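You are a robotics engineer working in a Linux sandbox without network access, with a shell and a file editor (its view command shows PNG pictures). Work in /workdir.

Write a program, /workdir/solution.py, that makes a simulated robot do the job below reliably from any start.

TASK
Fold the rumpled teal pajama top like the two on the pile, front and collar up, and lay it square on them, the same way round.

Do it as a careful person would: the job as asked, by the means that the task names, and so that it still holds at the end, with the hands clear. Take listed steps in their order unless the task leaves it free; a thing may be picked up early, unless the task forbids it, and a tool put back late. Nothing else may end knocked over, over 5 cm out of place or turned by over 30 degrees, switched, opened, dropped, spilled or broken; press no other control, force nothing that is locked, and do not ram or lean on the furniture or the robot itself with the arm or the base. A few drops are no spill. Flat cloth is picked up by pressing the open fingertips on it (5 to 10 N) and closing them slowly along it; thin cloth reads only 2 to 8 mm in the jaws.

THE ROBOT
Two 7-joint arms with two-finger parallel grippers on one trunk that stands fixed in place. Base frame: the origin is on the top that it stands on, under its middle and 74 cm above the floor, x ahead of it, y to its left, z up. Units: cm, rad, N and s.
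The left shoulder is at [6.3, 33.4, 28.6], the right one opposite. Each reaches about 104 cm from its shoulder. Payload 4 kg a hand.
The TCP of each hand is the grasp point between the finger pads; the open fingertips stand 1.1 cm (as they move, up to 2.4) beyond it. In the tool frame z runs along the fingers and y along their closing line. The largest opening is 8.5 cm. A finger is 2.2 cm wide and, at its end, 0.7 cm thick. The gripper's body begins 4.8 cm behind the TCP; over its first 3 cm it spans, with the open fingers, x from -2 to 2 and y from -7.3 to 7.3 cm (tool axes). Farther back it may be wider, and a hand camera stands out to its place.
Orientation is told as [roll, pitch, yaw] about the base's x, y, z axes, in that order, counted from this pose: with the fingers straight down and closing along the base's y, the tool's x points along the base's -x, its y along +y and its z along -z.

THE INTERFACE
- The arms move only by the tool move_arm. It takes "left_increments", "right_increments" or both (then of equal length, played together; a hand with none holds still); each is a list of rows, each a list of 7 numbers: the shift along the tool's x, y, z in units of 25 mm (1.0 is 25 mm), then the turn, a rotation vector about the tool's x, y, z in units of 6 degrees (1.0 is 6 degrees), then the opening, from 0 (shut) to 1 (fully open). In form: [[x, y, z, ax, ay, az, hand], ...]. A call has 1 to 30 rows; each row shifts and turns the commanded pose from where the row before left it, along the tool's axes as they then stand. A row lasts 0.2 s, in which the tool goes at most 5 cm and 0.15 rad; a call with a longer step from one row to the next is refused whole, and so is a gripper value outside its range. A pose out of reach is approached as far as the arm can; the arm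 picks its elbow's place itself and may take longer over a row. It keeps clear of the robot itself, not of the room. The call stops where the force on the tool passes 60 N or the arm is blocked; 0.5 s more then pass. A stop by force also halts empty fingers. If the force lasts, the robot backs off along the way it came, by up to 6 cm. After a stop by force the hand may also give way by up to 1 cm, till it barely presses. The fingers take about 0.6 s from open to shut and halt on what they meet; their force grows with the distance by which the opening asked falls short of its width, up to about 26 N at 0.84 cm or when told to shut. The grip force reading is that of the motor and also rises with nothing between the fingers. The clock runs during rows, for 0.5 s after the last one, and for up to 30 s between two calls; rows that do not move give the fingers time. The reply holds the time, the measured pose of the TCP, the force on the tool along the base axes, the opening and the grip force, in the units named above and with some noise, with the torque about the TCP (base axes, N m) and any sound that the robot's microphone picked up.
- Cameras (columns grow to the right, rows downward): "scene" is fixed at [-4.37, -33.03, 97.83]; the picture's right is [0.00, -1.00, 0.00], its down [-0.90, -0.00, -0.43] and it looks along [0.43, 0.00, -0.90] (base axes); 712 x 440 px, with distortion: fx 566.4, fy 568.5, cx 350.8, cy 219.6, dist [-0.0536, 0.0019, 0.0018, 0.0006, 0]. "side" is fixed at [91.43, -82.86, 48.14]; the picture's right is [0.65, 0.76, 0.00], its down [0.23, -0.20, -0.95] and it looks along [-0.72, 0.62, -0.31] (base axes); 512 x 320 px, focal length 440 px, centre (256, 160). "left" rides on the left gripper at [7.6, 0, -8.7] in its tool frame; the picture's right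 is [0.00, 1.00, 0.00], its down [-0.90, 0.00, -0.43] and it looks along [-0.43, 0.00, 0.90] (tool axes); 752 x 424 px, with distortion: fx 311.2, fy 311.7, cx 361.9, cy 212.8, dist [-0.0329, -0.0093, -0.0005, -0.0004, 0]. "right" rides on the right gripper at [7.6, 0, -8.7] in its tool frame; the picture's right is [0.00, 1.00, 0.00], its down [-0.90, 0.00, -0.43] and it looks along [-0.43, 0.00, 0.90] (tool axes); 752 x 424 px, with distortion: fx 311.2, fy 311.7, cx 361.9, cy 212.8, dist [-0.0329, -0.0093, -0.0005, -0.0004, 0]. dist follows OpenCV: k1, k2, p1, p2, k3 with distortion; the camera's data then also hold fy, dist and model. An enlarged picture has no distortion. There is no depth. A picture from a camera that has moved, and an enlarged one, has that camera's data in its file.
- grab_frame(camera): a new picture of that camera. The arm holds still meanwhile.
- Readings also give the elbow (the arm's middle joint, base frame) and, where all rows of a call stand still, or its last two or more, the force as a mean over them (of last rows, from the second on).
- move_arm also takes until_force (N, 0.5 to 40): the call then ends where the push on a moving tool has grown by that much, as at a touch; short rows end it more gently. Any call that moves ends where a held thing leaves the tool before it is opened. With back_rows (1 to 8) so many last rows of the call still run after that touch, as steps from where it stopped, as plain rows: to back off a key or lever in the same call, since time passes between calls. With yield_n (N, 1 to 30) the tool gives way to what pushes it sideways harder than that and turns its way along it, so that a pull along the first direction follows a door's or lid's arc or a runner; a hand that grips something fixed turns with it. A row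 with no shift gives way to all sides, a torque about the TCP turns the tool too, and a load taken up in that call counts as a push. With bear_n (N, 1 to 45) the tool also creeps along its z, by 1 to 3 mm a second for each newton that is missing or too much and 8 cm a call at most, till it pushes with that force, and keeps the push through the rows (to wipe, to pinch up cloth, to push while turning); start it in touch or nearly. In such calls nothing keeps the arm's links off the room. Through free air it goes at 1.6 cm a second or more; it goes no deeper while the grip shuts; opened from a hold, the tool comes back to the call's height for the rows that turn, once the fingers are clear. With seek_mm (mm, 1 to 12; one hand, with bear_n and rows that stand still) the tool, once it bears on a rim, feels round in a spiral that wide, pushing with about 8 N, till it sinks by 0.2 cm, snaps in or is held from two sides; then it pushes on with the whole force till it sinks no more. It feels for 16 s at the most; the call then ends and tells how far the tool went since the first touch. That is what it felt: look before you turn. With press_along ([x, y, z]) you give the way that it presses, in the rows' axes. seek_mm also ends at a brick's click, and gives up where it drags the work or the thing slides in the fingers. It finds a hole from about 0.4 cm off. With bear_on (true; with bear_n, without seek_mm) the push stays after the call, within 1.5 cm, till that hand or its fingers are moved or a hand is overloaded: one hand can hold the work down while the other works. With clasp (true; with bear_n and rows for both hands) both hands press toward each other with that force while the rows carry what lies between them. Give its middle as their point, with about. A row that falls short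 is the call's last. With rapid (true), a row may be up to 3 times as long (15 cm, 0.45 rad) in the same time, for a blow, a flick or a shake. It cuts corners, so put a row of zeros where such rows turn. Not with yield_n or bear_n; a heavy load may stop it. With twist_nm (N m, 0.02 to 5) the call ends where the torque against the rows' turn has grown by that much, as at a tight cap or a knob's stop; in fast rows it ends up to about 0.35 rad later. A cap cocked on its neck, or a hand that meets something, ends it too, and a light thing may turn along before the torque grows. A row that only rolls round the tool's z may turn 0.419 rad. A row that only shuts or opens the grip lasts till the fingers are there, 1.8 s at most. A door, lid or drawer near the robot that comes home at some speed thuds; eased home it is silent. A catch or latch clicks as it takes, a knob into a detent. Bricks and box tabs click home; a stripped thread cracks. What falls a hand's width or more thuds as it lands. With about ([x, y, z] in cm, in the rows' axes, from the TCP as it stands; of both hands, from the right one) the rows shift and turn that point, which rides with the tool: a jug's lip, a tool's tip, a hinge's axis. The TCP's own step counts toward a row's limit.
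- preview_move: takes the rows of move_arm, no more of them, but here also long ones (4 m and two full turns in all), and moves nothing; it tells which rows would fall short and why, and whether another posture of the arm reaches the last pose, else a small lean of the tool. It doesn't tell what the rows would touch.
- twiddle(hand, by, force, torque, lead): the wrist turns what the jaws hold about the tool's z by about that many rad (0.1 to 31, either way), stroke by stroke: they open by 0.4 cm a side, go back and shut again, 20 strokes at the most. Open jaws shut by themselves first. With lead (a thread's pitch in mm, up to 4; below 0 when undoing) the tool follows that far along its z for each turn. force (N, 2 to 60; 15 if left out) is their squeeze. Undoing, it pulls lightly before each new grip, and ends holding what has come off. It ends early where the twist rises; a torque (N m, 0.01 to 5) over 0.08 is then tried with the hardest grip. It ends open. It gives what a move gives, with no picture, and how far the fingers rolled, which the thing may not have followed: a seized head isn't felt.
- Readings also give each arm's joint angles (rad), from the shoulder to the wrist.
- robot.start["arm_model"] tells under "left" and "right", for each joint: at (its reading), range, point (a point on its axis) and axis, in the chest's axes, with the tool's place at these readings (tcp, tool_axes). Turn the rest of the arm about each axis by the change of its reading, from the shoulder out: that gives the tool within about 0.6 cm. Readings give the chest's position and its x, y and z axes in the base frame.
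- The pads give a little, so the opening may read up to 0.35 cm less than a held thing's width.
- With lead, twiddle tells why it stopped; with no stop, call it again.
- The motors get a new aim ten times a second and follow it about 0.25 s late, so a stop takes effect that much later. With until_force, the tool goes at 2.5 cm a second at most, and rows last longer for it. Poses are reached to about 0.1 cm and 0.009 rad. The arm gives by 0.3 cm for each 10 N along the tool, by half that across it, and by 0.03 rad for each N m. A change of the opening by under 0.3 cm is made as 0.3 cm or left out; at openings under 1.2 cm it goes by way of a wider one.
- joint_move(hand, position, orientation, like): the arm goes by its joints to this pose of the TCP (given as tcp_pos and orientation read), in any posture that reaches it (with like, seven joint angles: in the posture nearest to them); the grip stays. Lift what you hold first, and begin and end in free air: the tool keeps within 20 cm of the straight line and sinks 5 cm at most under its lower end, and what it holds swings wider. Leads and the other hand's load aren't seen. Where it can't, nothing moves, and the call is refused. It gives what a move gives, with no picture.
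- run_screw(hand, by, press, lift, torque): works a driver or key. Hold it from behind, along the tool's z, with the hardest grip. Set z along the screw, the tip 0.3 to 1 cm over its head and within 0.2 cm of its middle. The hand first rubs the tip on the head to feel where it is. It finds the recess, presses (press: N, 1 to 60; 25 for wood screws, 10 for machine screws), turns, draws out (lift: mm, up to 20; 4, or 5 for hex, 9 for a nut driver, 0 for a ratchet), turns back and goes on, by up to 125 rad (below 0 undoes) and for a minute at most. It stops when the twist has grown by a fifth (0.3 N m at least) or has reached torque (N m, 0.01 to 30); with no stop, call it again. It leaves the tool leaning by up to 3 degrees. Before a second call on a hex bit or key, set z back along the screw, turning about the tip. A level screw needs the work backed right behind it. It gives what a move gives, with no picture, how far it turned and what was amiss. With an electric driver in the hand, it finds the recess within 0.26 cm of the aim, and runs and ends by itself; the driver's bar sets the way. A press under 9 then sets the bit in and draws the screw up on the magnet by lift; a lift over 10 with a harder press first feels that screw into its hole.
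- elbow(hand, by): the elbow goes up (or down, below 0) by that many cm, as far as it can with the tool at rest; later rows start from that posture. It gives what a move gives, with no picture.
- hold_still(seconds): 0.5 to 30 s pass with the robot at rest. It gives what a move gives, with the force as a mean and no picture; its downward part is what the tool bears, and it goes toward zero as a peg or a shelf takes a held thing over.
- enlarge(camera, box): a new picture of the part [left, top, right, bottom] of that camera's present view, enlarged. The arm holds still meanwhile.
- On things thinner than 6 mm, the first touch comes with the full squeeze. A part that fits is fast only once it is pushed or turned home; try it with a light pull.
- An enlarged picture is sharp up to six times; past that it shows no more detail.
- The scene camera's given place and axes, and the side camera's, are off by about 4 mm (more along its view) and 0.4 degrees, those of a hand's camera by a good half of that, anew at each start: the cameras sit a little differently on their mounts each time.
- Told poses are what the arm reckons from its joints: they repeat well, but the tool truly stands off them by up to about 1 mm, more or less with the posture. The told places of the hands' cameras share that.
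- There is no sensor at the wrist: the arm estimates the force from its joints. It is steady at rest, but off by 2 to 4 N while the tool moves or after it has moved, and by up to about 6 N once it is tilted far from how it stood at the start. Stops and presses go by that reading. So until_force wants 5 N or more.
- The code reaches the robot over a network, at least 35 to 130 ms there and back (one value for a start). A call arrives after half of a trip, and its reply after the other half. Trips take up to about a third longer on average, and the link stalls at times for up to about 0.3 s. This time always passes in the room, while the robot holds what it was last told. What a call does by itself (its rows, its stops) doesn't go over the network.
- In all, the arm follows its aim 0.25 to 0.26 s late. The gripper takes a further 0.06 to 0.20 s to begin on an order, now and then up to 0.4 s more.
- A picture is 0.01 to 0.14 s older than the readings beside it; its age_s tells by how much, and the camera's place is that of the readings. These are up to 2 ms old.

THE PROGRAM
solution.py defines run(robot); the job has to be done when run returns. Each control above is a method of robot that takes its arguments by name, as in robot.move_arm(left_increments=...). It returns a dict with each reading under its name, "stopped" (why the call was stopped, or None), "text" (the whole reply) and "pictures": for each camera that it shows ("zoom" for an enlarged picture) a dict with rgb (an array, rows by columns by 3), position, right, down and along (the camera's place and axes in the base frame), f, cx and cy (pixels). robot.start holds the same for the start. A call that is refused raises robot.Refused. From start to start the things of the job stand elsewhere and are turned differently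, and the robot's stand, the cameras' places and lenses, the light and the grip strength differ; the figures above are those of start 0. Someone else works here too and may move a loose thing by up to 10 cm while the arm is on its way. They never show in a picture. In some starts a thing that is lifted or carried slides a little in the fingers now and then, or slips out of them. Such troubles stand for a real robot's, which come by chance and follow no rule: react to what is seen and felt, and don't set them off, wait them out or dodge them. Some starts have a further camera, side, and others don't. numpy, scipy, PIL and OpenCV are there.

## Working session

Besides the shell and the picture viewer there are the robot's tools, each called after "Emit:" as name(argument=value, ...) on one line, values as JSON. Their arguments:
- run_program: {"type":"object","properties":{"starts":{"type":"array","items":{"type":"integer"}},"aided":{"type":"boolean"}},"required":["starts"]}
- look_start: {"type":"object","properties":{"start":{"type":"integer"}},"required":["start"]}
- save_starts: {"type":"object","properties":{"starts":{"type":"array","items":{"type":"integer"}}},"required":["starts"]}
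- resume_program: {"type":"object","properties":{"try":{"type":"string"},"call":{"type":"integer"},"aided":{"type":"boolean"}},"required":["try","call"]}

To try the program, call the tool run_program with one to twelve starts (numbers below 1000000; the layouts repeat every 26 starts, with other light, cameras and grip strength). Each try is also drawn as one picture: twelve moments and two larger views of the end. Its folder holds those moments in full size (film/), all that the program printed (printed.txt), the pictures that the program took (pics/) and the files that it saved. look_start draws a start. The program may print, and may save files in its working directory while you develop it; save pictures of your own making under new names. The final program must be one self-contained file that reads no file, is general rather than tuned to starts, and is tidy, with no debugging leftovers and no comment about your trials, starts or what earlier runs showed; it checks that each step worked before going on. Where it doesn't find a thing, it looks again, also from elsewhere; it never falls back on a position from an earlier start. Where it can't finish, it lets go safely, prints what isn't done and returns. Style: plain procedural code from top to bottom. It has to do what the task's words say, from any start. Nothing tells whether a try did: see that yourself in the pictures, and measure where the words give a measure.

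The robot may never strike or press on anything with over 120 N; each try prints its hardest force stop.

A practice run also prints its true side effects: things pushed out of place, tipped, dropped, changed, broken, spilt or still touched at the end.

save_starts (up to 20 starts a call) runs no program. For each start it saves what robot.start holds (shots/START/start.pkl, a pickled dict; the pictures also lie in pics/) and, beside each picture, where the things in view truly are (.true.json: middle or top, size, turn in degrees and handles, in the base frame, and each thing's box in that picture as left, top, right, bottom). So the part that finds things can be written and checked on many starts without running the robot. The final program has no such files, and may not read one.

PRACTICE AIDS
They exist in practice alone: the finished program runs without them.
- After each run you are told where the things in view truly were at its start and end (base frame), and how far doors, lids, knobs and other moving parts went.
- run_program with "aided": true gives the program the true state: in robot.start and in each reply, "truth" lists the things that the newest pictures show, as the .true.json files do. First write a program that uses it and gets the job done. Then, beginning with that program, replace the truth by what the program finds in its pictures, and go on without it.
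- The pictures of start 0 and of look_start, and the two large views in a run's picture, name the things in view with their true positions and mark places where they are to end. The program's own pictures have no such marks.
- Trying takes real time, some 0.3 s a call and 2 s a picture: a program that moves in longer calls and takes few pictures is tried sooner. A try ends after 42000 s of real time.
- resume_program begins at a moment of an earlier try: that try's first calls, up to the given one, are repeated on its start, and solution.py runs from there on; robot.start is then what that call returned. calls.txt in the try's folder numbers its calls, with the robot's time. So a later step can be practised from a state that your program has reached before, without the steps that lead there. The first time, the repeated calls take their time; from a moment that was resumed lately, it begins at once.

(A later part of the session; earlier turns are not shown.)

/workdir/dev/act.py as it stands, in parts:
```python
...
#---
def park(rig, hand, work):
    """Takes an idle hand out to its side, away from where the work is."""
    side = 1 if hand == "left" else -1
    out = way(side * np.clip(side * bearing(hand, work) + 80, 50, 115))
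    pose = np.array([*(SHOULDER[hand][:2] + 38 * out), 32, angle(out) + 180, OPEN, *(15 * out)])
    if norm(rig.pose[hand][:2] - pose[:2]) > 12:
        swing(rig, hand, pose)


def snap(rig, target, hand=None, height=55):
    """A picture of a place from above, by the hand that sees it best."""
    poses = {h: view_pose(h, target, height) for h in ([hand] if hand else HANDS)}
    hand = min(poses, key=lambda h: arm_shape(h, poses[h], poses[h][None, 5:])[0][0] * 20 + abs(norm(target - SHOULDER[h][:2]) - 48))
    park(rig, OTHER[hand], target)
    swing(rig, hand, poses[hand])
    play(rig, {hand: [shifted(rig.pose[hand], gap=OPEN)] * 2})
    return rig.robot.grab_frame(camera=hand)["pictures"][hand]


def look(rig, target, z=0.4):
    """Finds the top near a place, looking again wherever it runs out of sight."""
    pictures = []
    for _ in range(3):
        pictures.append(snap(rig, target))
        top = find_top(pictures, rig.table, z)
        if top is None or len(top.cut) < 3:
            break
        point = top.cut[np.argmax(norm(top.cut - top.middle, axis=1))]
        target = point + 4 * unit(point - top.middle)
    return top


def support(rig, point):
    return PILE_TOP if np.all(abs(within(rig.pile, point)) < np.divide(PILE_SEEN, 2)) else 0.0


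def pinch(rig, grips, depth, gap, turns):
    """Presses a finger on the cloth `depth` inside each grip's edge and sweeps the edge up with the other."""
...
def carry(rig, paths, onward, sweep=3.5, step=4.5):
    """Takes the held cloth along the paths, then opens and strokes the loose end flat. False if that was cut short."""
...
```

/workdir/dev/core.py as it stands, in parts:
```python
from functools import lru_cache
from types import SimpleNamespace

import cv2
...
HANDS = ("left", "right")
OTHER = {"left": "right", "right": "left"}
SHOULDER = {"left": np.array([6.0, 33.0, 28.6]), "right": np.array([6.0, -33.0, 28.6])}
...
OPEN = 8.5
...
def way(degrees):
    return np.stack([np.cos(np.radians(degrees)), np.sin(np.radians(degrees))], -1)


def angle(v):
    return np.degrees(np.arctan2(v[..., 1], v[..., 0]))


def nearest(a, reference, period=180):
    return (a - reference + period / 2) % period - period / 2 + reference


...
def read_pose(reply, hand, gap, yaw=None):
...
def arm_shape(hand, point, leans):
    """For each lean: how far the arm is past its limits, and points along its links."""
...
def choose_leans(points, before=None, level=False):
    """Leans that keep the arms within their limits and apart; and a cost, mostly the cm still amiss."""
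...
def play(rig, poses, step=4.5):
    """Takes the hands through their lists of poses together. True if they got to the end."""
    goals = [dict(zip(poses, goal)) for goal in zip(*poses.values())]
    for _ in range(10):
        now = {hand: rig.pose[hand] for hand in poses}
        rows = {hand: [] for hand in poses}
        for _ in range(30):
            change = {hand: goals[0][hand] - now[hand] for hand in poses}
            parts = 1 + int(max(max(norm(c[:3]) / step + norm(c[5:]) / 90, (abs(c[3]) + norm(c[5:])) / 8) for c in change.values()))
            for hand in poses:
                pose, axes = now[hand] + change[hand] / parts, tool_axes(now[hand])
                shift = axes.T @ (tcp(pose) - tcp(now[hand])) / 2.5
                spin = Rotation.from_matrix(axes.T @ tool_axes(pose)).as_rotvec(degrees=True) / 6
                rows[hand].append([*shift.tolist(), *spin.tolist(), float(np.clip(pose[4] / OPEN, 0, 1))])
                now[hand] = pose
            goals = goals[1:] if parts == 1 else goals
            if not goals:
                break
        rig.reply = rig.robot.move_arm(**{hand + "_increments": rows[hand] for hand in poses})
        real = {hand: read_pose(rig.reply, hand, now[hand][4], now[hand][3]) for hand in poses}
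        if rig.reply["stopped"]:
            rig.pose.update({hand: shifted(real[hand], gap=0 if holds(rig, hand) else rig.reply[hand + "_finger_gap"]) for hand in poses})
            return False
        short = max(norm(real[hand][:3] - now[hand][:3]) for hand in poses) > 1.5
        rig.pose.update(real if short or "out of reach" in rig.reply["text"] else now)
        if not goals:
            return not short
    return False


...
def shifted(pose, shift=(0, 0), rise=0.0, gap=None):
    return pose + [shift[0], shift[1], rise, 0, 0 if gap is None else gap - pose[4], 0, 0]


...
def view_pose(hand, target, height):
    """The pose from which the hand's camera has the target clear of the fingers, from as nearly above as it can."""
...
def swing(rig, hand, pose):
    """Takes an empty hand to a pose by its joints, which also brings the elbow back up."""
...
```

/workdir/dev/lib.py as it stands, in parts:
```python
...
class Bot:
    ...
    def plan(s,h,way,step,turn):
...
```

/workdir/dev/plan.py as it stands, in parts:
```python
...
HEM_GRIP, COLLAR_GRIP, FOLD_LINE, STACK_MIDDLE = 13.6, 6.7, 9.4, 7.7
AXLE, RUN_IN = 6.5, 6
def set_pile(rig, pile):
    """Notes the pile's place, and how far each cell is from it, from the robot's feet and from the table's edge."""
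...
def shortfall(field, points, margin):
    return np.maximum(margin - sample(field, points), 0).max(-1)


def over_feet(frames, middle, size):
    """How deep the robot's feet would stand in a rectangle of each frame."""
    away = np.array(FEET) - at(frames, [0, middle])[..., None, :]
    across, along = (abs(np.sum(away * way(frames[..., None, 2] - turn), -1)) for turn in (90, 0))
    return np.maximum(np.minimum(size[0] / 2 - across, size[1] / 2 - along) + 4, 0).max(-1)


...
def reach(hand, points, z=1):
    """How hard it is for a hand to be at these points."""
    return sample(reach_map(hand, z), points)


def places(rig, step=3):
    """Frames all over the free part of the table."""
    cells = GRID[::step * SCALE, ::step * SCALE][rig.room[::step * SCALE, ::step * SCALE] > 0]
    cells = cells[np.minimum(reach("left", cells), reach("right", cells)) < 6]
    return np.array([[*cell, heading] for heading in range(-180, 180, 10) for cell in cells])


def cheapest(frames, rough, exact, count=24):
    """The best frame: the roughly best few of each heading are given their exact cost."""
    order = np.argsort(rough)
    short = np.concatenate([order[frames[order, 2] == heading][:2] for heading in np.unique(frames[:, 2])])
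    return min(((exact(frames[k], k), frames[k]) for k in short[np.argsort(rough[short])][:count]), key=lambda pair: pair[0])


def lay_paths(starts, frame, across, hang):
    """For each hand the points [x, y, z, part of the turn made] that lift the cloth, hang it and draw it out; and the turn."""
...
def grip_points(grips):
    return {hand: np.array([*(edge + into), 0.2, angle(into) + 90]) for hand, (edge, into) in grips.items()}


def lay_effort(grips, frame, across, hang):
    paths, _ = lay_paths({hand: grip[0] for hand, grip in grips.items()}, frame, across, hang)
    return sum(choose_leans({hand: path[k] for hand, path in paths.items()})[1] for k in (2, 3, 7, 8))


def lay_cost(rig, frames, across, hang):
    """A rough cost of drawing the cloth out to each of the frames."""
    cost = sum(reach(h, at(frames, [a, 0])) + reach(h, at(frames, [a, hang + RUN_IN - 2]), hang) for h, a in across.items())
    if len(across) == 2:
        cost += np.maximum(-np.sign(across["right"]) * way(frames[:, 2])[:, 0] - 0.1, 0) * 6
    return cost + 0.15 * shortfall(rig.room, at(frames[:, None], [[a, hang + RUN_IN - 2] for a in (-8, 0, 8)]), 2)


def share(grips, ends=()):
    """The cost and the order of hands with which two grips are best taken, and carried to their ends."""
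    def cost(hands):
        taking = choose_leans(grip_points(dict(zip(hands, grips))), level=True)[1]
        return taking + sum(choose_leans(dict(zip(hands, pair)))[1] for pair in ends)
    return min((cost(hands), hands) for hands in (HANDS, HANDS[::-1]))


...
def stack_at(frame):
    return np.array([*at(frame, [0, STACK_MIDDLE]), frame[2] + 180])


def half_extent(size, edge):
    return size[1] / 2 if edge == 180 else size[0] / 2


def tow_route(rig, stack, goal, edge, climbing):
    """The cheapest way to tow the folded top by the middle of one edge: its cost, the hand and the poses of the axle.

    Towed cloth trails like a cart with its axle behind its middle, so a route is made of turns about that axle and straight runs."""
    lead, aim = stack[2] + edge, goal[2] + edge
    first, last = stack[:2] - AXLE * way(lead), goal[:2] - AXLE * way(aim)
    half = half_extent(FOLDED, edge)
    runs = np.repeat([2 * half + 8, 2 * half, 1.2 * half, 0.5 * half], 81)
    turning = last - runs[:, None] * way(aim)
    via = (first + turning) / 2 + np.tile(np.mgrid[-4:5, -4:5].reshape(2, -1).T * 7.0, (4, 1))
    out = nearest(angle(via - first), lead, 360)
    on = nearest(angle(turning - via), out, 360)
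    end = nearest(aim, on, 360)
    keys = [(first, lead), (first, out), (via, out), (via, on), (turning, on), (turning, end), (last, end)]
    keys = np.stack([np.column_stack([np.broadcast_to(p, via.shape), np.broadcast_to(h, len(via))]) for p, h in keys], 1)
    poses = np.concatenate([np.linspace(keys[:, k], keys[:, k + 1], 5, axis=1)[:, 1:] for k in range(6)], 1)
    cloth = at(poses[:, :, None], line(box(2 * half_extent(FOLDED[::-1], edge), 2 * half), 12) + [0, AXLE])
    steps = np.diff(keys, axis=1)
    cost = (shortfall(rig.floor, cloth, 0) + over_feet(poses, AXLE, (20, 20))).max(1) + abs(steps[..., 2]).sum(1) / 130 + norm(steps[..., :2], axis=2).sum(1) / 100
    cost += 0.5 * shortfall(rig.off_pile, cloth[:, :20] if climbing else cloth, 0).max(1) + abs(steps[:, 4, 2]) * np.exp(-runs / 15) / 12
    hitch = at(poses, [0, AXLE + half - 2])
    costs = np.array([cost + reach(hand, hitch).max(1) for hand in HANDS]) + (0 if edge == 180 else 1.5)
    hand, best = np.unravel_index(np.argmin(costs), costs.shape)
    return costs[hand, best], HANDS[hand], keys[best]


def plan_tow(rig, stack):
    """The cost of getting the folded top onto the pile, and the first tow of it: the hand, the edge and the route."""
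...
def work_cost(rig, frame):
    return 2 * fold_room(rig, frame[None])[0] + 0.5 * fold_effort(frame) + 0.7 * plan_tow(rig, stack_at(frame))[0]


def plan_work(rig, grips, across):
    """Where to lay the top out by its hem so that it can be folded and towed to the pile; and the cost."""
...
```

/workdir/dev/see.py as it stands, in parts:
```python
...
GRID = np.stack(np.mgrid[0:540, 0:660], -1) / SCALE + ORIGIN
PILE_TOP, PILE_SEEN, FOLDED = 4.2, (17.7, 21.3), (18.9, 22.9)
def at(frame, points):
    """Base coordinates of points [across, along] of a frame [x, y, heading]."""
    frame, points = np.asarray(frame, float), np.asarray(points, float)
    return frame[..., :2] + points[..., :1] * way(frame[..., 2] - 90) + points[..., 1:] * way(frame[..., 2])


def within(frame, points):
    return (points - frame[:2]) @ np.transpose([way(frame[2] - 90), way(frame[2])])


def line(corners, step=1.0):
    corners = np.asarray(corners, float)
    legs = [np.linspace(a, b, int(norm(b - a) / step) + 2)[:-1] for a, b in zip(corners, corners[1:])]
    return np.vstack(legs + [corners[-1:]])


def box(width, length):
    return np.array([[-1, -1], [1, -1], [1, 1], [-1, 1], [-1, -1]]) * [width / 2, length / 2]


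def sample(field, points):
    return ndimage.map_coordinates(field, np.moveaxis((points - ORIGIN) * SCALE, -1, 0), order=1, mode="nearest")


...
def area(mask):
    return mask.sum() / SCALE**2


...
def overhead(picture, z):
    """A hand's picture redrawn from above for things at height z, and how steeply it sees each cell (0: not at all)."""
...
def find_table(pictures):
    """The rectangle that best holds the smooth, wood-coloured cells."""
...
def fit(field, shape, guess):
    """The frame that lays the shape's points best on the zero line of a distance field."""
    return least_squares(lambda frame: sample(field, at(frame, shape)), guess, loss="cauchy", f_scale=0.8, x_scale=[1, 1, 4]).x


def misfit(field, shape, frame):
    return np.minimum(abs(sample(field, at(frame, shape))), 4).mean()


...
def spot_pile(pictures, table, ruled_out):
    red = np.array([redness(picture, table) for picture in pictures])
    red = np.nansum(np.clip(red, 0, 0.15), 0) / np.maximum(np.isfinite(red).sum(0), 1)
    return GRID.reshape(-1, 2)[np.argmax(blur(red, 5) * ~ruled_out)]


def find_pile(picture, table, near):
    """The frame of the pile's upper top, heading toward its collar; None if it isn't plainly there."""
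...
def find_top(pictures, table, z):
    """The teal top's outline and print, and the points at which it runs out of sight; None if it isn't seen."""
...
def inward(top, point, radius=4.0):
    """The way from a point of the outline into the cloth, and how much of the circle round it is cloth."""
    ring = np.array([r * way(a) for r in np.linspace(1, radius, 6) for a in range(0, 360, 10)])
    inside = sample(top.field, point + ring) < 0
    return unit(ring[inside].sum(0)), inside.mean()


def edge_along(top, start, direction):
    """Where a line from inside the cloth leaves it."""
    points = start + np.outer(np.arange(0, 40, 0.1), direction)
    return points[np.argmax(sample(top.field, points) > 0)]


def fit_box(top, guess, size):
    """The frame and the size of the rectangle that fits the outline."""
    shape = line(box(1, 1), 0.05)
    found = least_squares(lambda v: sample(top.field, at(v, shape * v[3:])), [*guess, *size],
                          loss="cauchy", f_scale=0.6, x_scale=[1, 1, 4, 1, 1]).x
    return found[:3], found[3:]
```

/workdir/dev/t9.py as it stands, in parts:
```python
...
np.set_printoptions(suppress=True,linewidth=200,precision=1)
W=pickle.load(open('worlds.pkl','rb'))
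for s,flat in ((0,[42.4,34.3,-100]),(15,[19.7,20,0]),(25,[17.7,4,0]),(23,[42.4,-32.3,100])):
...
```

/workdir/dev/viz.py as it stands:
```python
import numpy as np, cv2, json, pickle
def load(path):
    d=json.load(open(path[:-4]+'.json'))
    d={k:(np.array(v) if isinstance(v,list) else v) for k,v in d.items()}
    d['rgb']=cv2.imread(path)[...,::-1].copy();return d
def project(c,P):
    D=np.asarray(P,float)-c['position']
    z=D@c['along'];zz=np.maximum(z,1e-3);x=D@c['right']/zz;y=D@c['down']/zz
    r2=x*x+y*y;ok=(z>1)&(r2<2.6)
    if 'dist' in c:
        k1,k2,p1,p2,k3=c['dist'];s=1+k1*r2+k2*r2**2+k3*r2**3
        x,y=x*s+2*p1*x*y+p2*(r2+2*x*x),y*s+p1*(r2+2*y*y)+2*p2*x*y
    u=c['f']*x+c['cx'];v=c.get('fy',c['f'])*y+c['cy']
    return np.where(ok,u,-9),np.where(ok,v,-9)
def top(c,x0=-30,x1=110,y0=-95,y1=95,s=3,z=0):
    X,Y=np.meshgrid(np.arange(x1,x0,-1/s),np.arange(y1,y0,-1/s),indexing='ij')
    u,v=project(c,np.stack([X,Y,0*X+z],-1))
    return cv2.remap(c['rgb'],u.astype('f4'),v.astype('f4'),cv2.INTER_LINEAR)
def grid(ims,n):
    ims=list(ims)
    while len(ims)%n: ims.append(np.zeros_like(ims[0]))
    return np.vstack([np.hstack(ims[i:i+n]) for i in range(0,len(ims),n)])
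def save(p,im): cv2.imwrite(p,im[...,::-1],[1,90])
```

View /tmp/a.jpg

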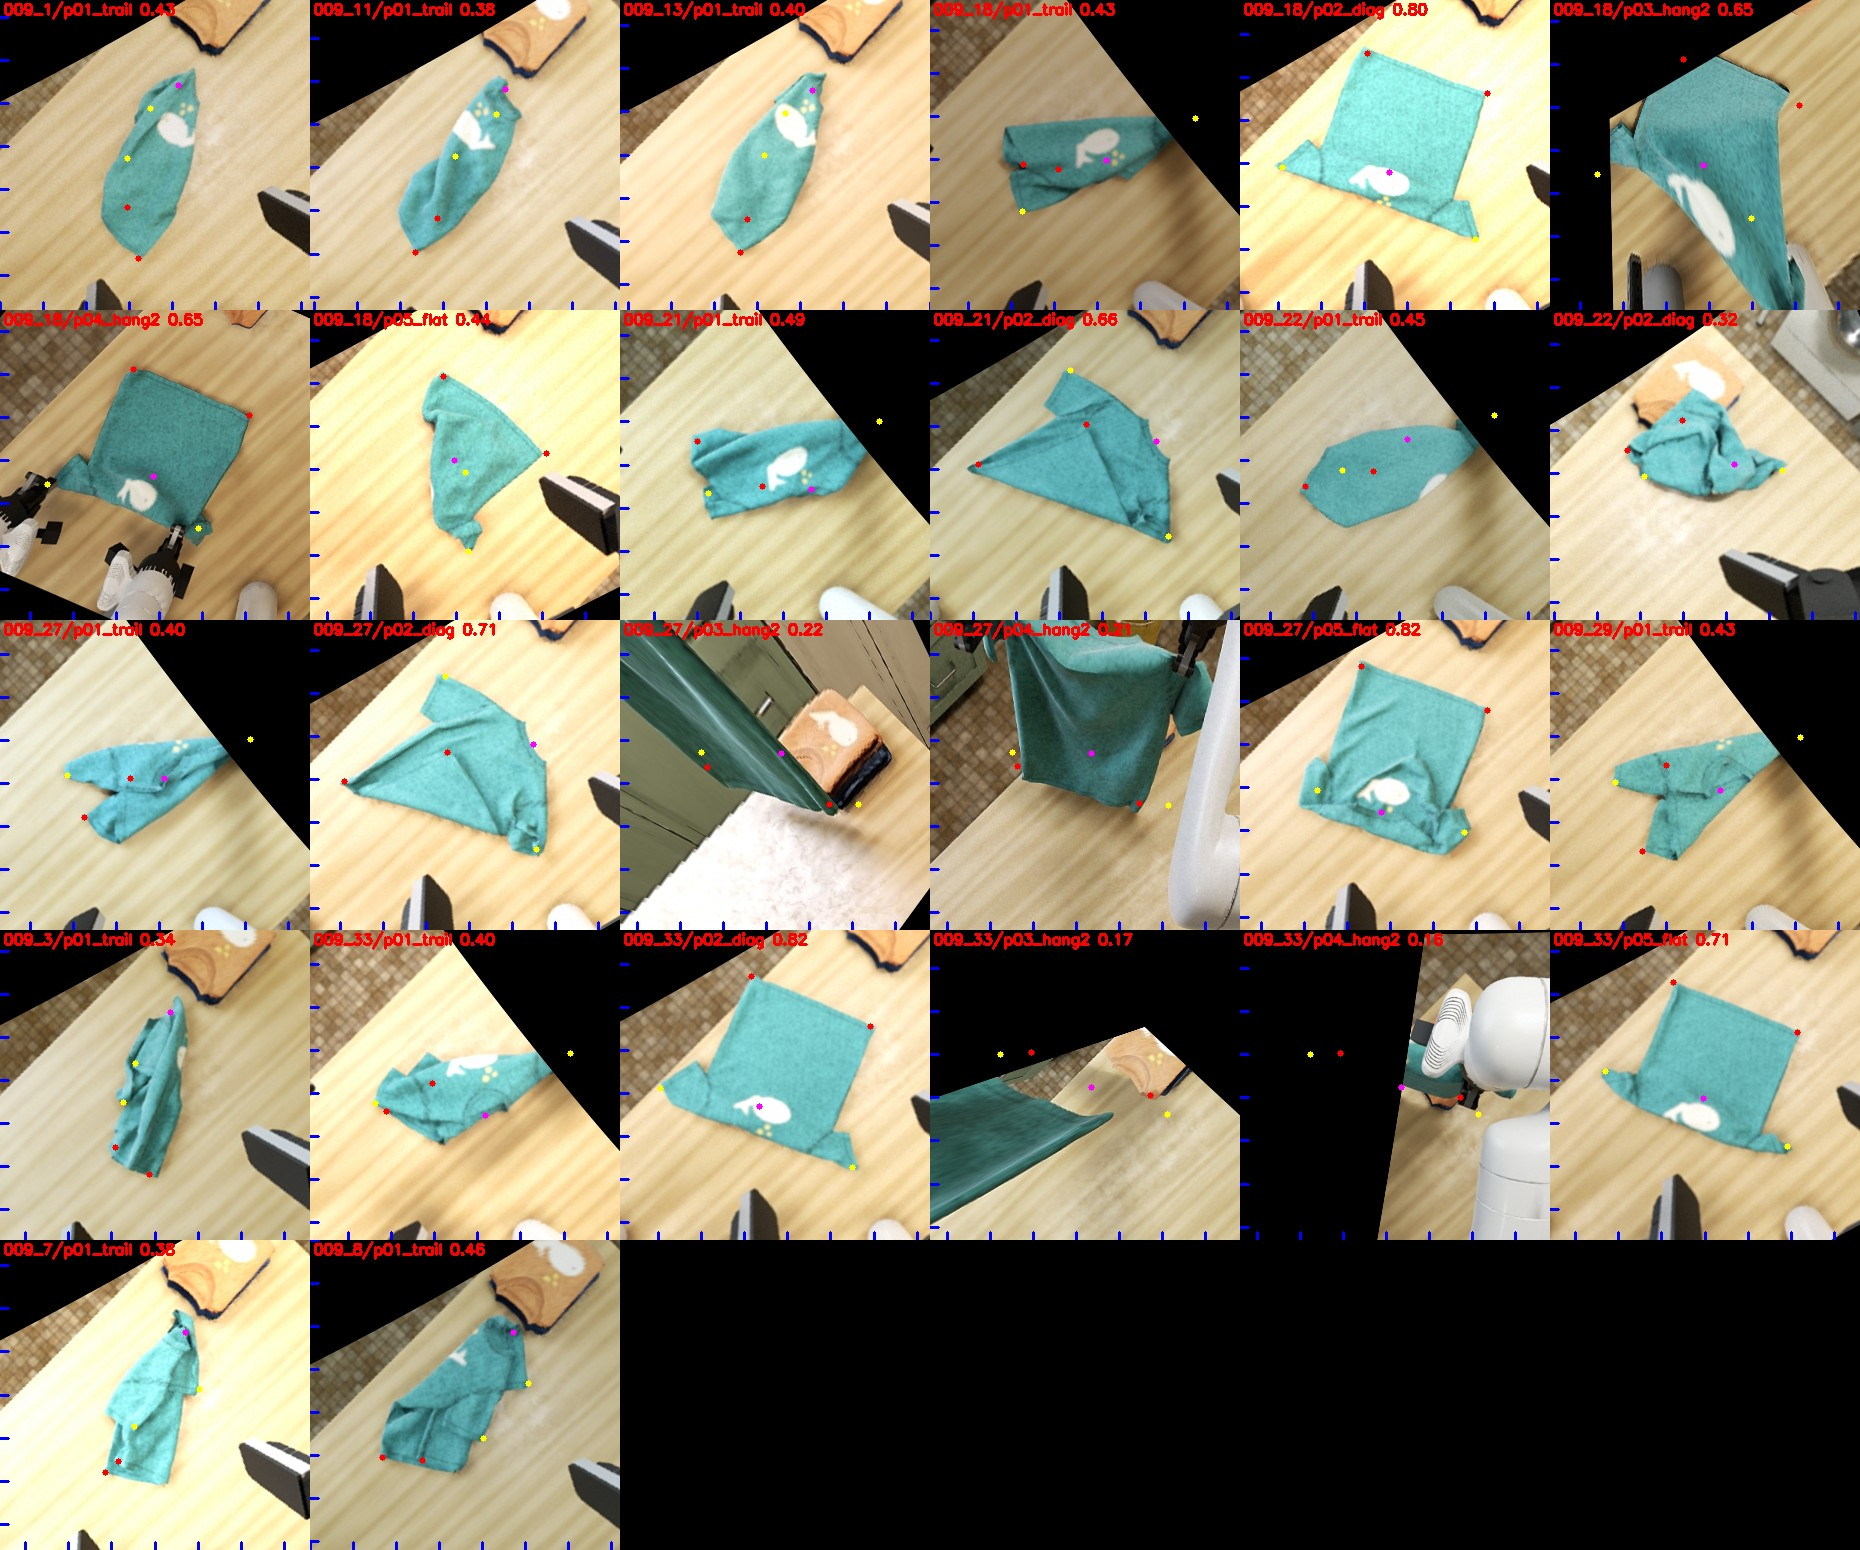

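```bash
cd /workdir/dev; python3 - <<'E'
s=open('plan.py').read()
s=s.replace('''    cost = (shortfall(rig.floor, cloth, 0) + over_feet(poses, AXLE, (20, 20))).max(1) + abs(steps[..., 2]).sum(1) / 130 + norm(steps[..., :2], axis=2).sum(1) / 100
''','''    cost = (0.3 * shortfall(rig.floor, cloth, 0) + over_feet(poses, AXLE, (19, 20))).max(1)
    cost += abs(steps[..., 2]).sum(1) / 130 + norm(steps[..., :2], axis=2).sum(1) / 100
''')
s=s.replace('''def share(grips, ends=()):''','''def plan_lay(rig, grips, across, hang, shape, later):
    """Where to draw the cloth out so that its likely shape has room and the two points `later` are within reach."""
    frames = places(rig)
    rough = 0.5 * shortfall(rig.room, at(frames[:, None], shape), 4) + over_feet(frames, hang / 2, (16, hang)) + lay_cost(rig, frames, across, hang)
    rough += np.minimum(*(reach(h, at(frames, later[0])) + reach(OTHER[h], at(frames, later[1])) for h in HANDS))
    rough += 0.5 * shortfall(rig.room, at(frames[:, None], later), 6)
    return cheapest(frames, rough, lambda frame, k: rough[k] + lay_effort(grips, frame, across, hang))


def share(grips, ends=()):''')
open('plan.py','w').write(s)
s=open('see.py').read()
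s+='''

HEM = line([(-15.9, 20), (-15.4, 0), (15.4, 0), (15.9, 20)])
SHOULDERS = line([(-14, 38.2), (-5.3, 42.5), (0, 41.4), (5.3, 42.5), (14, 38.2)])


def corners(top):
    return cv2.approxPolyDP(cv2.convexHull(top.rim.astype(np.float32)), 0.8, True)[:, 0].astype(float)


def find_hem(top):
    """The frame of the hem, heading toward the collar, if it and both sides lie straight; else None."""
    frames = []
    for p, q in permutations(corners(top), 2):
        heading = angle(q - p) + 90
        if abs(norm(q - p) - 30) < 6 and 9 < (top.middle - p) @ way(heading) < 26:
            frames.append(fit(top.field, HEM, [*(p + q) / 2, heading]))
    frames = [frame for frame in frames if misfit(top.field, HEM, frame) < 0.8]
    return min(frames, key=lambda frame: misfit(top.field, HEM, frame), default=None)


def shows_print(top, frame, along):
    return sample(top.white, at(frame, [(a, b) for a in range(-4, 5) for b in along])).mean() > 0.15


def lies_flat(top, frame):
    across = within(frame, top.rim)[:, 0]
    return misfit(top.field, SHOULDERS, frame) < 1.3 and area(top.mask) > 1280 and min(across.max(), -across.min()) > 19
'''
open('see.py','w').write(s)
s=open('core.py').read()
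s=s.replace("from functools import lru_cache\n","from functools import lru_cache\nfrom itertools import combinations, permutations\n")
open('core.py','w').write(s)
s=open('act.py').read()
s=s.replace('''def snap(rig, target, hand=None, height=55):
    """A picture of a place from above, by the hand that sees it best."""
    poses = {h: view_pose(h, target, height) for h in ([hand] if hand else HANDS)}
    hand = min(poses, key=lambda h: arm_shape(h, poses[h], poses[h][None, 5:])[0][0] * 20 + abs(norm(target - SHOULDER[h][:2]) - 48))
    park(rig, OTHER[hand], target)
    swing(rig, hand, poses[hand])
    play(rig, {hand: [shifted(rig.pose[hand], gap=OPEN)] * 2})
    return rig.robot.grab_frame(camera=hand)["pictures"][hand]
''','''def picture_from(rig, hand, pose):
    swing(rig, hand, pose)
    play(rig, {hand: [shifted(rig.pose[hand], gap=OPEN)] * 2})
    return rig.robot.grab_frame(camera=hand)["pictures"][hand]


def survey(rig, spots):
    """Pictures by both hands of spots (outward bearing, distance) round their shoulders."""
    def view(hand, out, away):
        return view_pose(hand, SHOULDER[hand][:2] + away * way(out if hand == "left" else -out), 52)
    for hand in sorted(HANDS, key=lambda h: -abs(rig.pose[h][1])):
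        swing(rig, hand, view(hand, *AHEAD[0]))
    pictures = []
    for hand in HANDS:
        pictures += [picture_from(rig, hand, view(hand, *spot)) for spot in spots]
        swing(rig, hand, view(hand, *AHEAD[0]))
    return pictures


def snap(rig, target, height=55):
    """A picture of a place from above, by the hand that sees it best."""
    poses = {h: view_pose(h, target, height) for h in HANDS}
    hand = min(poses, key=lambda h: arm_shape(h, poses[h], poses[h][None, 5:])[0][0] * 20 + abs(norm(target - SHOULDER[h][:2]) - 48))
    park(rig, OTHER[hand], target)
    return picture_from(rig, hand, poses[hand])
''')
s=s.replace('''#---
def park''','''#---
AHEAD, BEHIND = ((45, 58), (-5, 66), (-45, 42)), ((120, 30), (-140, 30))


def park''')
s=s.replace('''def look(rig, target, z=0.4):
    """Finds the top near a place, looking again wherever it runs out of sight."""
    pictures = []
''','''def look(rig, target, z=0.4, height=55):
    """Finds the top near a place, looking again wherever it runs out of sight."""
    pictures = []
''').replace("pictures.append(snap(rig, target))","pictures.append(snap(rig, target, height))")
open('act.py','w').write(s)
E
cat > steps.py <<'E'
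from plan import *
#---
def locate_pile(rig, pictures):
    """Looks closely at the likeliest places in the pictures until one is the pile."""
    ruled_out = ~rig.table
    for _ in range(3):
        near = spot_pile(pictures, rig.table, ruled_out)
        if check_pile(rig, near):
            return True
        ruled_out = ruled_out | (norm(GRID - near, axis=2) < 18)
    return False


def check_pile(rig, near):
    for shift in (0, 8):
        pile = find_pile(snap(rig, near + shift * way(angle(near) + 90), 45), rig.table, near)
        note(rig, "pile", near, pile, rig.robot.pile)  #dbg
        if pile is not None:
            set_pile(rig, pile)
            return True
    return False


def search(rig, z=0.4):
    """Finds the top where it should be, or else anywhere on the table."""
    top = look(rig, rig.expected, z)
    for spots in (AHEAD, BEHIND):
        if top is None:
            glimpse = find_top(survey(rig, spots), rig.table, z)
            top = glimpse and look(rig, glimpse.middle, z)
    if top:
        rig.expected = top.middle
    return top


def lay(rig, grips, frame, across, hang, depth, gap):
    """Lifts the cloth by the grips, lets it hang and draws it out on the table so that it trails along the frame."""
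    paths, turn = lay_paths({hand: edge + into * depth for hand, (edge, into) in grips.items()}, frame, across, hang)
    if len(grips) == 1:
        turn = nearest(frame[2] - angle(next(iter(grips.values()))[1]), 0)
    note(rig, "lay", {h: g for h, g in grips.items()}, frame, across, hang, "turn", turn)  #dbg
    if not pinch(rig, grips, depth, gap, dict.fromkeys(grips, turn)):
        return
    paths = {h: [np.array([*point[:3], rig.pose[h][3] + turn * point[3], 0]) for point in paths[h]] for h in grips}
    done = carry(rig, paths, dict.fromkeys(grips, -way(frame[2])))
    rig.expected = at(frame, [0, hang / 2 - 2]) if done else np.mean([rig.pose[hand][:2] for hand in grips], 0)
    rig.released = [rig.pose[hand][:2] for hand in grips] if done else []


def taking_cost(rig, grips):
    crowded = sum(max(4 - sample(rig.clear, edge[None])[0], 0) + max(1 - sample(rig.floor, edge[None])[0], 0) for edge, _ in grips.values())
    return choose_leans(grip_points(grips), level=True)[1] + 0.5 * crowded


def lay_by_hem(rig, top, frame):
    """Lays the top out front down by the two ends of its hem. False if they can't be taken."""
    flip = -1 if shows_print(top, frame, (23, 24, 25)) else 1
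    plans = []
    for hands in (HANDS, HANDS[::-1]):
        sides = dict(zip(hands, (-HEM_GRIP, HEM_GRIP)))
        grips = {h: (edge_along(top, at(frame, [a, 9]), -way(frame[2])), way(frame[2])) for h, a in sides.items()}
        taking = taking_cost(rig, grips)
        if taking < 5:
            across = {h: flip * a * 1.02 for h, a in sides.items()}
            cost, place = plan_work(rig, grips, across)
            note(rig, "hem option", hands, flip, taking, cost, place)  #dbg
            plans.append((cost + taking, cost, grips, place, across))
    if plans:
        _, cost, grips, place, across = min(plans, key=lambda plan: plan[0])
        rig.good_enough = max(rig.good_enough, cost + 2)
        lay(rig, grips, place, across, 43, 2.3, 3)
    return bool(plans)


def is_fresh(rig, point):
    return all(norm(point - old) > 12 for old in rig.released)


def lay_by_ends(rig, top):
    """Stretches the top between two far corners and draws it out. False if it has no such corners."""
    pairs = [(p, q) for p, q in combinations(corners(top), 2) if norm(p - q) > 40 and (is_fresh(rig, p) or is_fresh(rig, q))]
    options = []
    for pair in pairs:
        for hands in (HANDS, HANDS[::-1]):
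            grips = {hand: (p, inward(top, p)[0]) for hand, p in zip(hands, pair)}
            taking = taking_cost(rig, grips)
            if taking < 5:
                options.append((taking - norm(pair[0] - pair[1]) + 15 * sum(inward(top, p)[1] for p in pair), grips))
    if not options:
        return False
    grips = min(options, key=lambda option: option[0])[1]
    half = min(norm(grips["left"][0] - grips["right"][0]) - 2, 44) / 2
    shape = np.vstack([line(box(44, 4), 8), line(box(30, 32), 8) + [0, 17], [(0, 12), (0, 22)]])
    sides = [{"left": -s * half, "right": s * half} for s in (1, -1)]
    plans = [(*plan_lay(rig, grips, across, 36, shape, [(-HEM_GRIP, 33), (HEM_GRIP, 33)]), across) for across in sides]
    note(rig, "ends", plans)  #dbg
    _, place, across = min(plans, key=lambda plan: plan[0])
    lay(rig, grips, place, across, 36, 2.6, 3.3)
    return True


def lay_by_corner(rig, top):
    """Lifts the top by its most pointed corner and trails it out, which brings another corner to the far end."""
    def rank(grips):
        point = next(iter(grips.values()))[0]
        return taking_cost(rig, grips) + 25 * inward(top, point)[1] - 0.5 * norm(point - top.middle) + 10 * (not is_fresh(rig, point))
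    options = sorted(({hand: (p, inward(top, p)[0])} for p in corners(top) for hand in HANDS), key=rank)
    grips = options[2 * (rig.misses // 2) % len(options)]
    across = dict.fromkeys(grips, 0)
    shape = np.vstack([line([(-10, 46), (-10, 22), (0, 0), (10, 22), (10, 46), (-10, 46)], 7), [(0, 24), (0, 36)]])
    cost, place = plan_lay(rig, grips, across, 52, shape, [(0, -2), (0, 47)])
    note(rig, "corner", cost)  #dbg
    lay(rig, grips, place, across, 52, 2.6, 3.3)


def spread_out(rig):
    """Works the top until it lies flat, front down and with room to be folded. Its outline and frame, or None."""
    for _ in range(16):
        top = search(rig)
        if top is None:
            return None
        frame = find_hem(top)
        note(rig, "STATE area", area(top.mask), "hem", frame, *([] if frame is None else ["misfit", misfit(top.field, HEM, frame), misfit(top.field, SHOULDERS, frame), "reach", within(frame, top.rim)[:, 0].min(), within(frame, top.rim)[:, 0].max(), "print", shows_print(top, frame, (23, 24, 25)), "work", work_cost(rig, frame)]))  #dbg
        if frame is not None and lies_flat(top, frame) and not shows_print(top, frame, (23, 24, 25)) and work_cost(rig, frame) < rig.good_enough:
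            return top, fit(top.field, np.vstack([HEM, SHOULDERS]), frame)
        if rig.misses > 2 or not (frame is not None and lay_by_hem(rig, top, frame) or lay_by_ends(rig, top)):
            lay_by_corner(rig, top)
    return None


def turn_over(rig, grips, ends, turns, heights, onward, depth, gap):
    """Takes two edges and brings them over in arcs to their ends [x, y, z]."""
    hands = share(grips, [ends])[1]
    if not pinch(rig, dict(zip(hands, grips)), depth, gap, dict(zip(hands, turns))):
        return False
    paths = {}
    for hand, end, turn, height in zip(hands, ends, turns, heights):
        start = rig.pose[hand]
        paths[hand] = [np.array([*(start[:2] + (end[:2] - start[:2]) * (1 - np.cos(t)) / 2),
                                 start[2] + (end[2] - start[2]) * t / np.pi + height * np.sin(t), start[3] + turn * t / np.pi, 0])
                       for t in np.linspace(0, np.pi, 8)[1:]]
    return carry(rig, paths, dict.fromkeys(hands, onward))


def fold_side(rig, top, frame, side):
    """Folds one side and its sleeve over the back, by the hem's corner and the cuff."""
    over = -side * way(frame[2] - 90)
    hem = edge_along(top, at(frame, [side * 5, 2.2]), -over)
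    a, b = (within(frame, top.rim) * [side, 1]).T
    tip = np.argmax(np.where(b > 20, a, 0))
    cuff = top.rim[np.argmin(abs(norm(top.rim - top.rim[tip], axis=1) - 2.5) + 9 * (b > b[tip]))]
    into = inward(top, cuff, 2.3)[0]
    slant = np.clip(nearest(angle(into) - angle(over), 0, 360), -40, 40)
    into = way(angle(over) + slant)
    (hem_a, hem_b), (cuff_a, cuff_b) = within(frame, np.array([hem + 2.3 * over, cuff + 2.3 * into])) * [side, 1]
    ends = [(2 * FOLD_LINE - 0.3 - hem_a, hem_b), (np.clip(2 * FOLD_LINE + 1.4 - cuff_a, -2.5, 0.8), np.clip(cuff_b + 1, 27, 33))]
    ends = [np.array([*at(frame, [side * a, b]), 1.4]) for a, b in ends]
    note(rig, "side", side, hem_a, hem_b, cuff_a, cuff_b, slant)  #dbg
    return turn_over(rig, [(hem, over), (cuff, into)], ends, (0, np.clip(-2 * slant, -70, 70)), (3.5, 8), over, 2.3, 3)


def fold_across(rig, top, frame):
    """Brings the collar end over the hem, so that the front faces up."""
    back = -way(frame[2])
    edges = [edge_along(top, at(frame, [a, 30]), -back) for a in (-COLLAR_GRIP, COLLAR_GRIP)]
    ends = [np.array([*at(frame, [a, -0.7]), 1.8]) for a in (-COLLAR_GRIP, COLLAR_GRIP)]
    return turn_over(rig, [(edge, back) for edge in edges], ends, (0, 0), (14, 14), back, 3.2, 3.5)


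def body_shape(folded):
    """The outline of the top's lower part and collar once the given sides are folded in."""
    edges = [line([(s * FOLD_LINE, 39), (s * FOLD_LINE, 1)] if s in folded else [(s * 15.9, 20), (s * 15.4, 1)]) for s in (1, -1)]
    return np.vstack(edges + [line([(-8, 0), (8, 0)]), SHOULDERS[abs(SHOULDERS[:, 0]) < 7]])


def fold(rig, top, frame):
    """Makes the three folds, checking each. The frame of the folded top, or None."""
    folded = []
    for _ in range(7):
        if len(folded) == 2:
            fold_across(rig, top, frame)
            if not rig.misses:
                return stack_at(frame)
        else:
            side = -1 if folded else 1
            fold_side(rig, top, frame, side)
            folded += [] if rig.misses else [side]
        top = look(rig, at(frame, [0, 21]), 0.6)
        if top is None:
            return None
        frame = fit(top.field, body_shape(folded), frame)
        note(rig, "FOLDED", folded, frame, misfit(top.field, body_shape(folded), frame))  #dbg
        if misfit(top.field, body_shape(folded), frame) > 1:
            return None
    return None


def see_stack(rig, guess, z):
    """The folded top's outline, frame and size, if it is there and neat; else None."""
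    top = look(rig, guess[:2], z, 45)
    if top is None:
        return None
    rig.expected = top.middle
    shape = line(box(1, 1), 0.05)
    fits = [fit_box(top, [*top.middle, guess[2] + turn], FOLDED) for turn in (0, -25, 25)]
    frame, size = min(fits, key=lambda found: misfit(top.field, shape * found[1], found[0]))
    sticking_out = (abs(within(frame, top.rim)) - size / 2).max()
    note(rig, "STACK", frame, size, "guess", guess, "misfit", misfit(top.field, shape * size, frame), "out", sticking_out, "on pile", within(rig.pile, frame[:2]), nearest(frame[2] - rig.pile[2], 0, 360), rig.robot.pile)  #dbg
    neat = np.all(abs(size - FOLDED) < 3) and sticking_out < 2 and shows_print(top, frame, range(-8, -2))
    return (top, frame, size) if neat else None


def tow(rig, top, stack, size, hand, edge, route):
    """Tows the folded top by the middle of one edge along a route, lifting that edge where it climbs the pile."""
    ahead = way(stack[2] + edge)
    hitch = AXLE + half_extent(size, edge) - (1.3 if edge == 180 else 2.5)
    if not pinch(rig, {hand: (edge_along(top, stack[:2], ahead), -ahead)}, 3, 4, {hand: route[:, 2].max() + route[:, 2].min() - 2 * route[0, 2]}):
        return stack
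    poses = line(route * [1, 1, 0.3], 3) / [1, 1, 0.3]
    points = at(poses, [0, hitch])
    heights = np.interp(sample(rig.off_pile, points), [3.5, 14.5], [9, 2.5])
    path = [np.array([*point, z, rig.pose[hand][3] + pose[2] - route[0, 2], 0]) for point, z, pose in zip(points, heights, poses)]
    onward = way(route[-1, 2])
    path[-1:] = [path[-1] - [*onward, 0, 0, 0], path[-1] + [0, 0, support(rig, points[-1] - 3 * onward) + 2 - heights[-1], 0, 0]]
    carry(rig, {hand: path}, {hand: onward}, 1)
    return np.array([*at(route[-1], [0, AXLE]), route[-1, 2] - edge])


def bring_to_pile(rig, stack):
    """Tows the folded top until it lies square on the pile."""
    for _ in range(8):
        raised = sample(rig.off_pile, stack[None, :2])[0] < -3
        if not raised and not check_pile(rig, rig.pile[:2]):
            note(rig, "pile not confirmed")  #dbg
        seen = see_stack(rig, stack, 1.5 + PILE_TOP * raised)
        if seen is None:
            return False
        top, stack, size = seen
        if raised:
            return True
        cost, hand, edge, route = plan_tow(rig, stack)
        if abs(np.diff(route[:, 2])).sum() > 70 and norm(route[-1, :2] - route[-2, :2]) > 25:
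            route = route[:-1]
        note(rig, "tow", cost, hand, edge, route.ravel())  #dbg
        stack = tow(rig, top, stack, size, hand, edge, route)
    return False


def do_job(rig):
    """Returns what isn't done, or None."""
    pictures = []
    for spots in (AHEAD, BEHIND, AHEAD):
        pictures += survey(rig, spots)
        rig.table = find_table(pictures)
        if locate_pile(rig, pictures):
            break
    else:
        return "the pile was not found, so the top is not folded"
    glimpse = find_top(pictures, rig.table, 2)
    rig.expected = glimpse.middle if glimpse else rig.pile[:2]
    for _ in range(1):
        flat = spread_out(rig)
        if flat is None:
            return "the top could not be spread out, so it is not folded"
        stack = fold(rig, *flat)
        if stack is not None and bring_to_pile(rig, stack):
            return None
    return "the top does not lie neatly folded on the pile"


def run(robot):
    rig = SimpleNamespace(robot=robot, reply=robot.start, misses=0, released=[], good_enough=4,
                          pose={hand: read_pose(robot.start, hand, robot.start[hand + "_finger_gap"]) for hand in HANDS})
    try:
        undone = do_job(rig)
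    except robot.Refused as refusal:
        undone = f"the robot refused a move: {refusal}"
    print("Not done: " + undone if undone else "The top lies folded on the pile.")
E
cat >> core.py <<'E'


def note(rig, *a):  #dbg
    rig.robot.say(">>", *[np.round(x, 2) if isinstance(x, (float, np.ndarray)) else x for x in a])  #dbg
E
cat > t10.py <<'E'
import glob,pickle
from steps import *
import viz
np.set_printoptions(suppress=True,linewidth=200,precision=1)
W=pickle.load(open('worlds.pkl','rb'));ims=[]
def px(P,m): return np.round((m+26-P)[...,::-1]*6).astype('i4')
for s in W:
    fs=sorted(glob.glob(f'../runs/017_start{s}/p*.pkl'));P=[pickle.load(open(f,'rb'))[0] for f in fs if 'pile' not in f]
    top=find_top(P[:6],W[s][0],2);m=top.middle
    c=max(P[:6],key=lambda p:overhead(p,2)[1][top.mask].min());top=find_top([c],W[s][0],1)
    im=viz.top(c,m[0]-26,m[0]+26,m[1]-26,m[1]+26,6,1)[:312,:312].copy();cv2.polylines(im,[px(top.rim,m)],True,(255,0,0))
    C=corners(top);sc=[25*inward(top,p)[1]-.5*norm(p-top.middle) for p in C]
    for p,v in zip(C,sc): cv2.putText(im,'%.1f'%v,px(p,m).tolist(),0,.45,(255,0,255) if v==min(sc) else (0,0,255),1+(v==min(sc)));cv2.circle(im,px(p,m).tolist(),3,(0,0,255),-1)
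    ims.append(im)
viz.save('/tmp/a.jpg',viz.grid(ims,6))
E
python3 t10.py
```

```text
Traceback (most recent call last):
  File "/workdir/dev/t10.py", line 11, in <module>
    im=viz.top(c,m[0]-26,m[0]+26,m[1]-26,m[1]+26,6,1)[:312,:312].copy();cv2.polylines(im,[px(top.rim,m)],True,(255,0,0))
                                                                                             ^^^^^^^
AttributeError: 'NoneType' object has no attribute 'rim'
```

View /tmp/a.jpg

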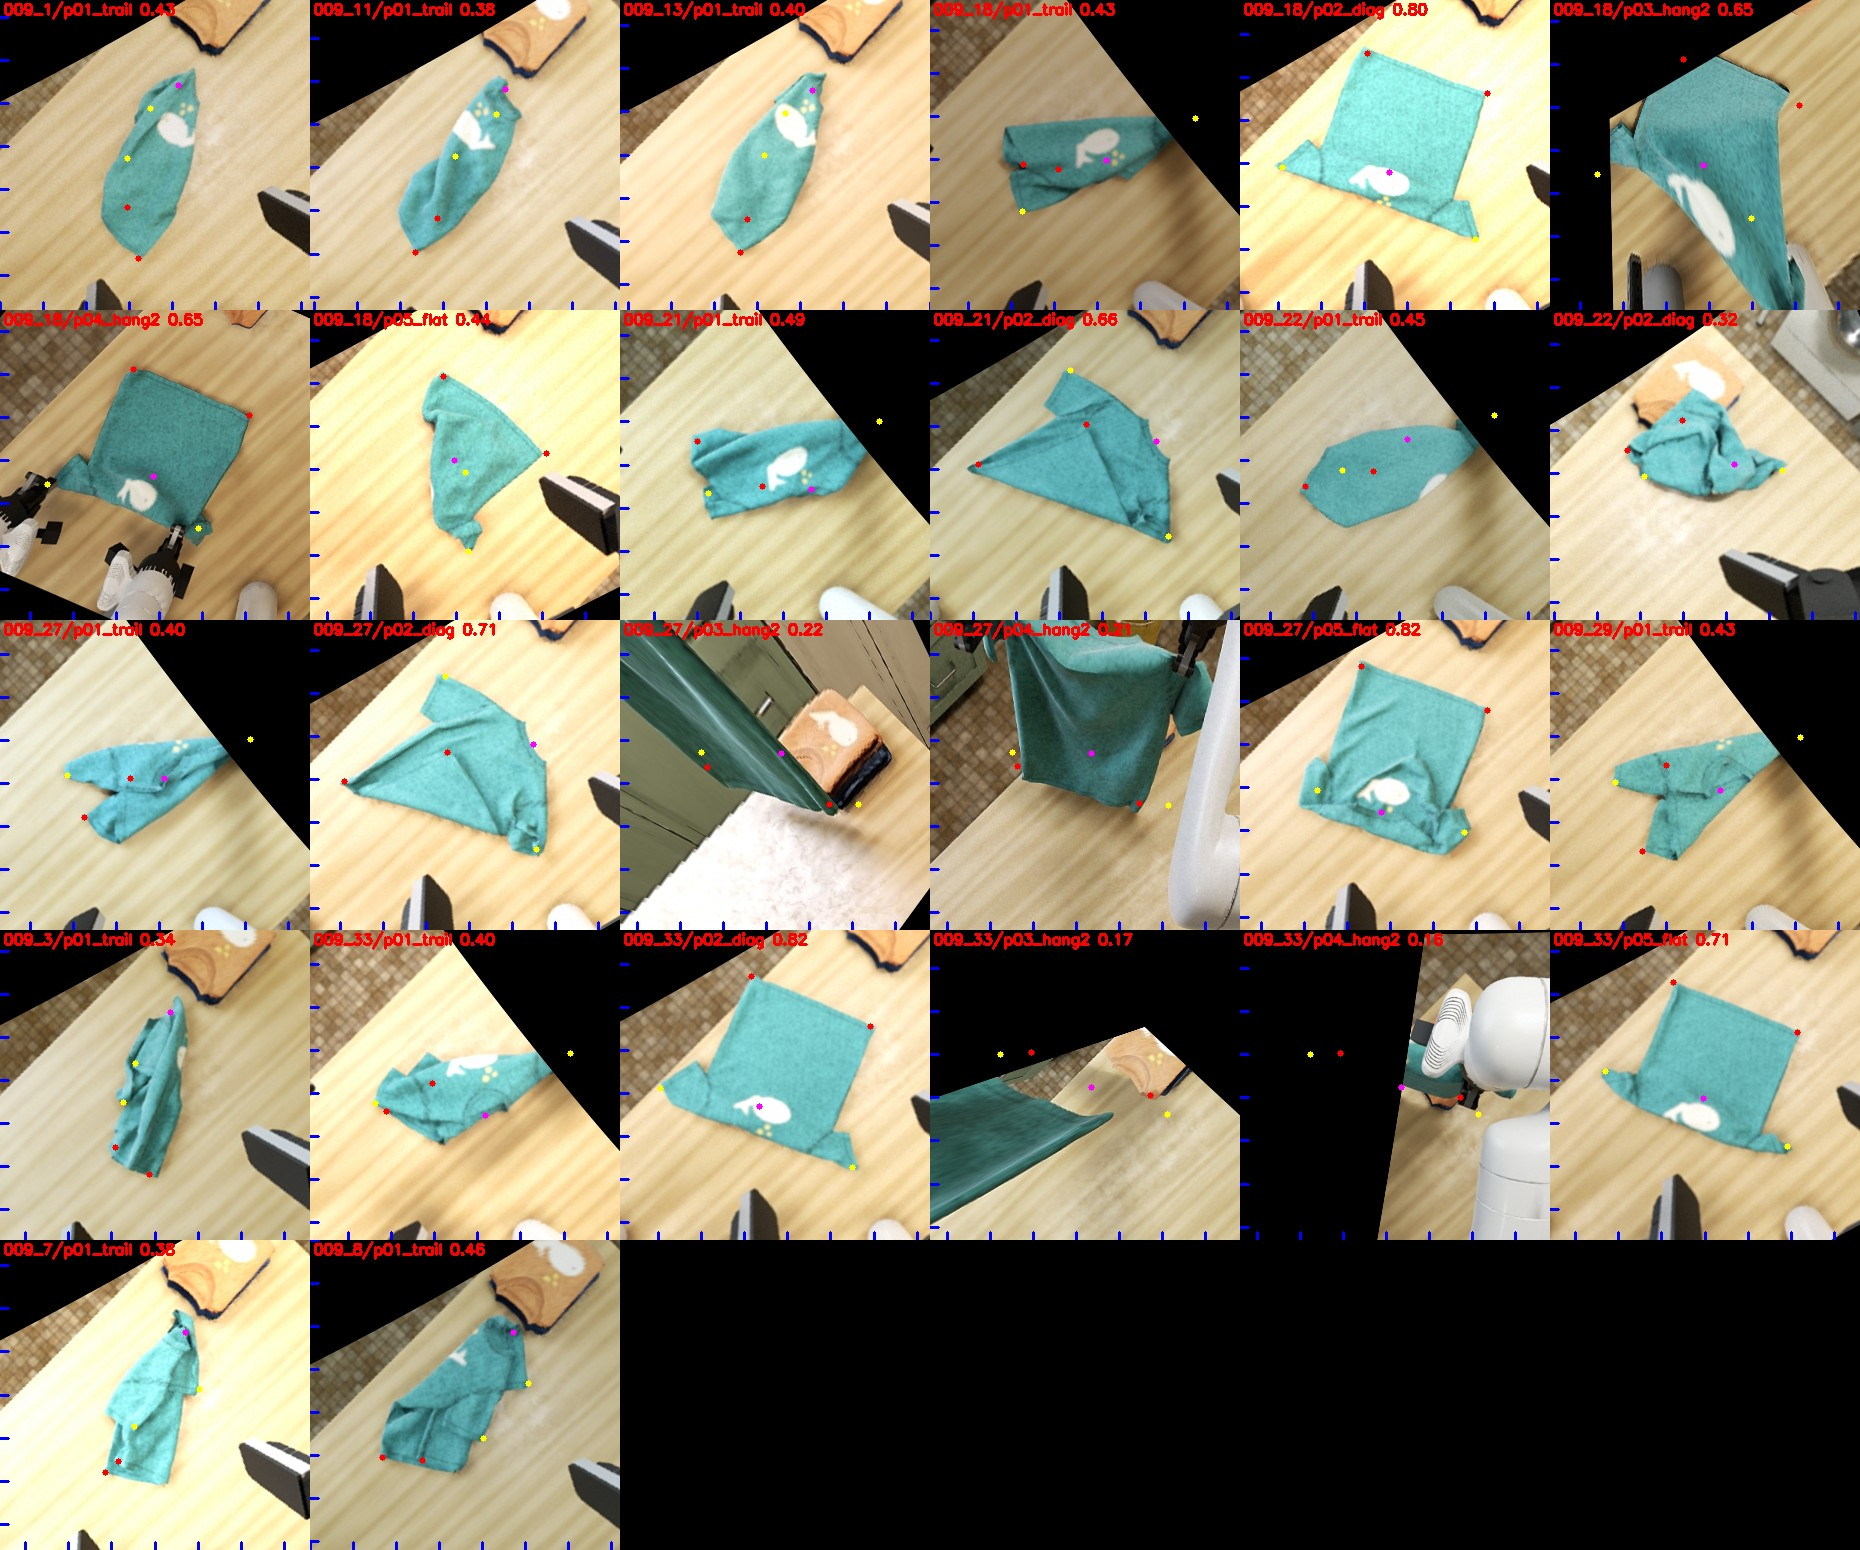

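```bash
cd /workdir/dev; sed -i 's/overhead(p,2)\[1\]\[top.mask\].min())/overhead(p,2)[1][top.mask].mean())/' t10.py; python3 t10.py && echo ok
```

```text
ok
```

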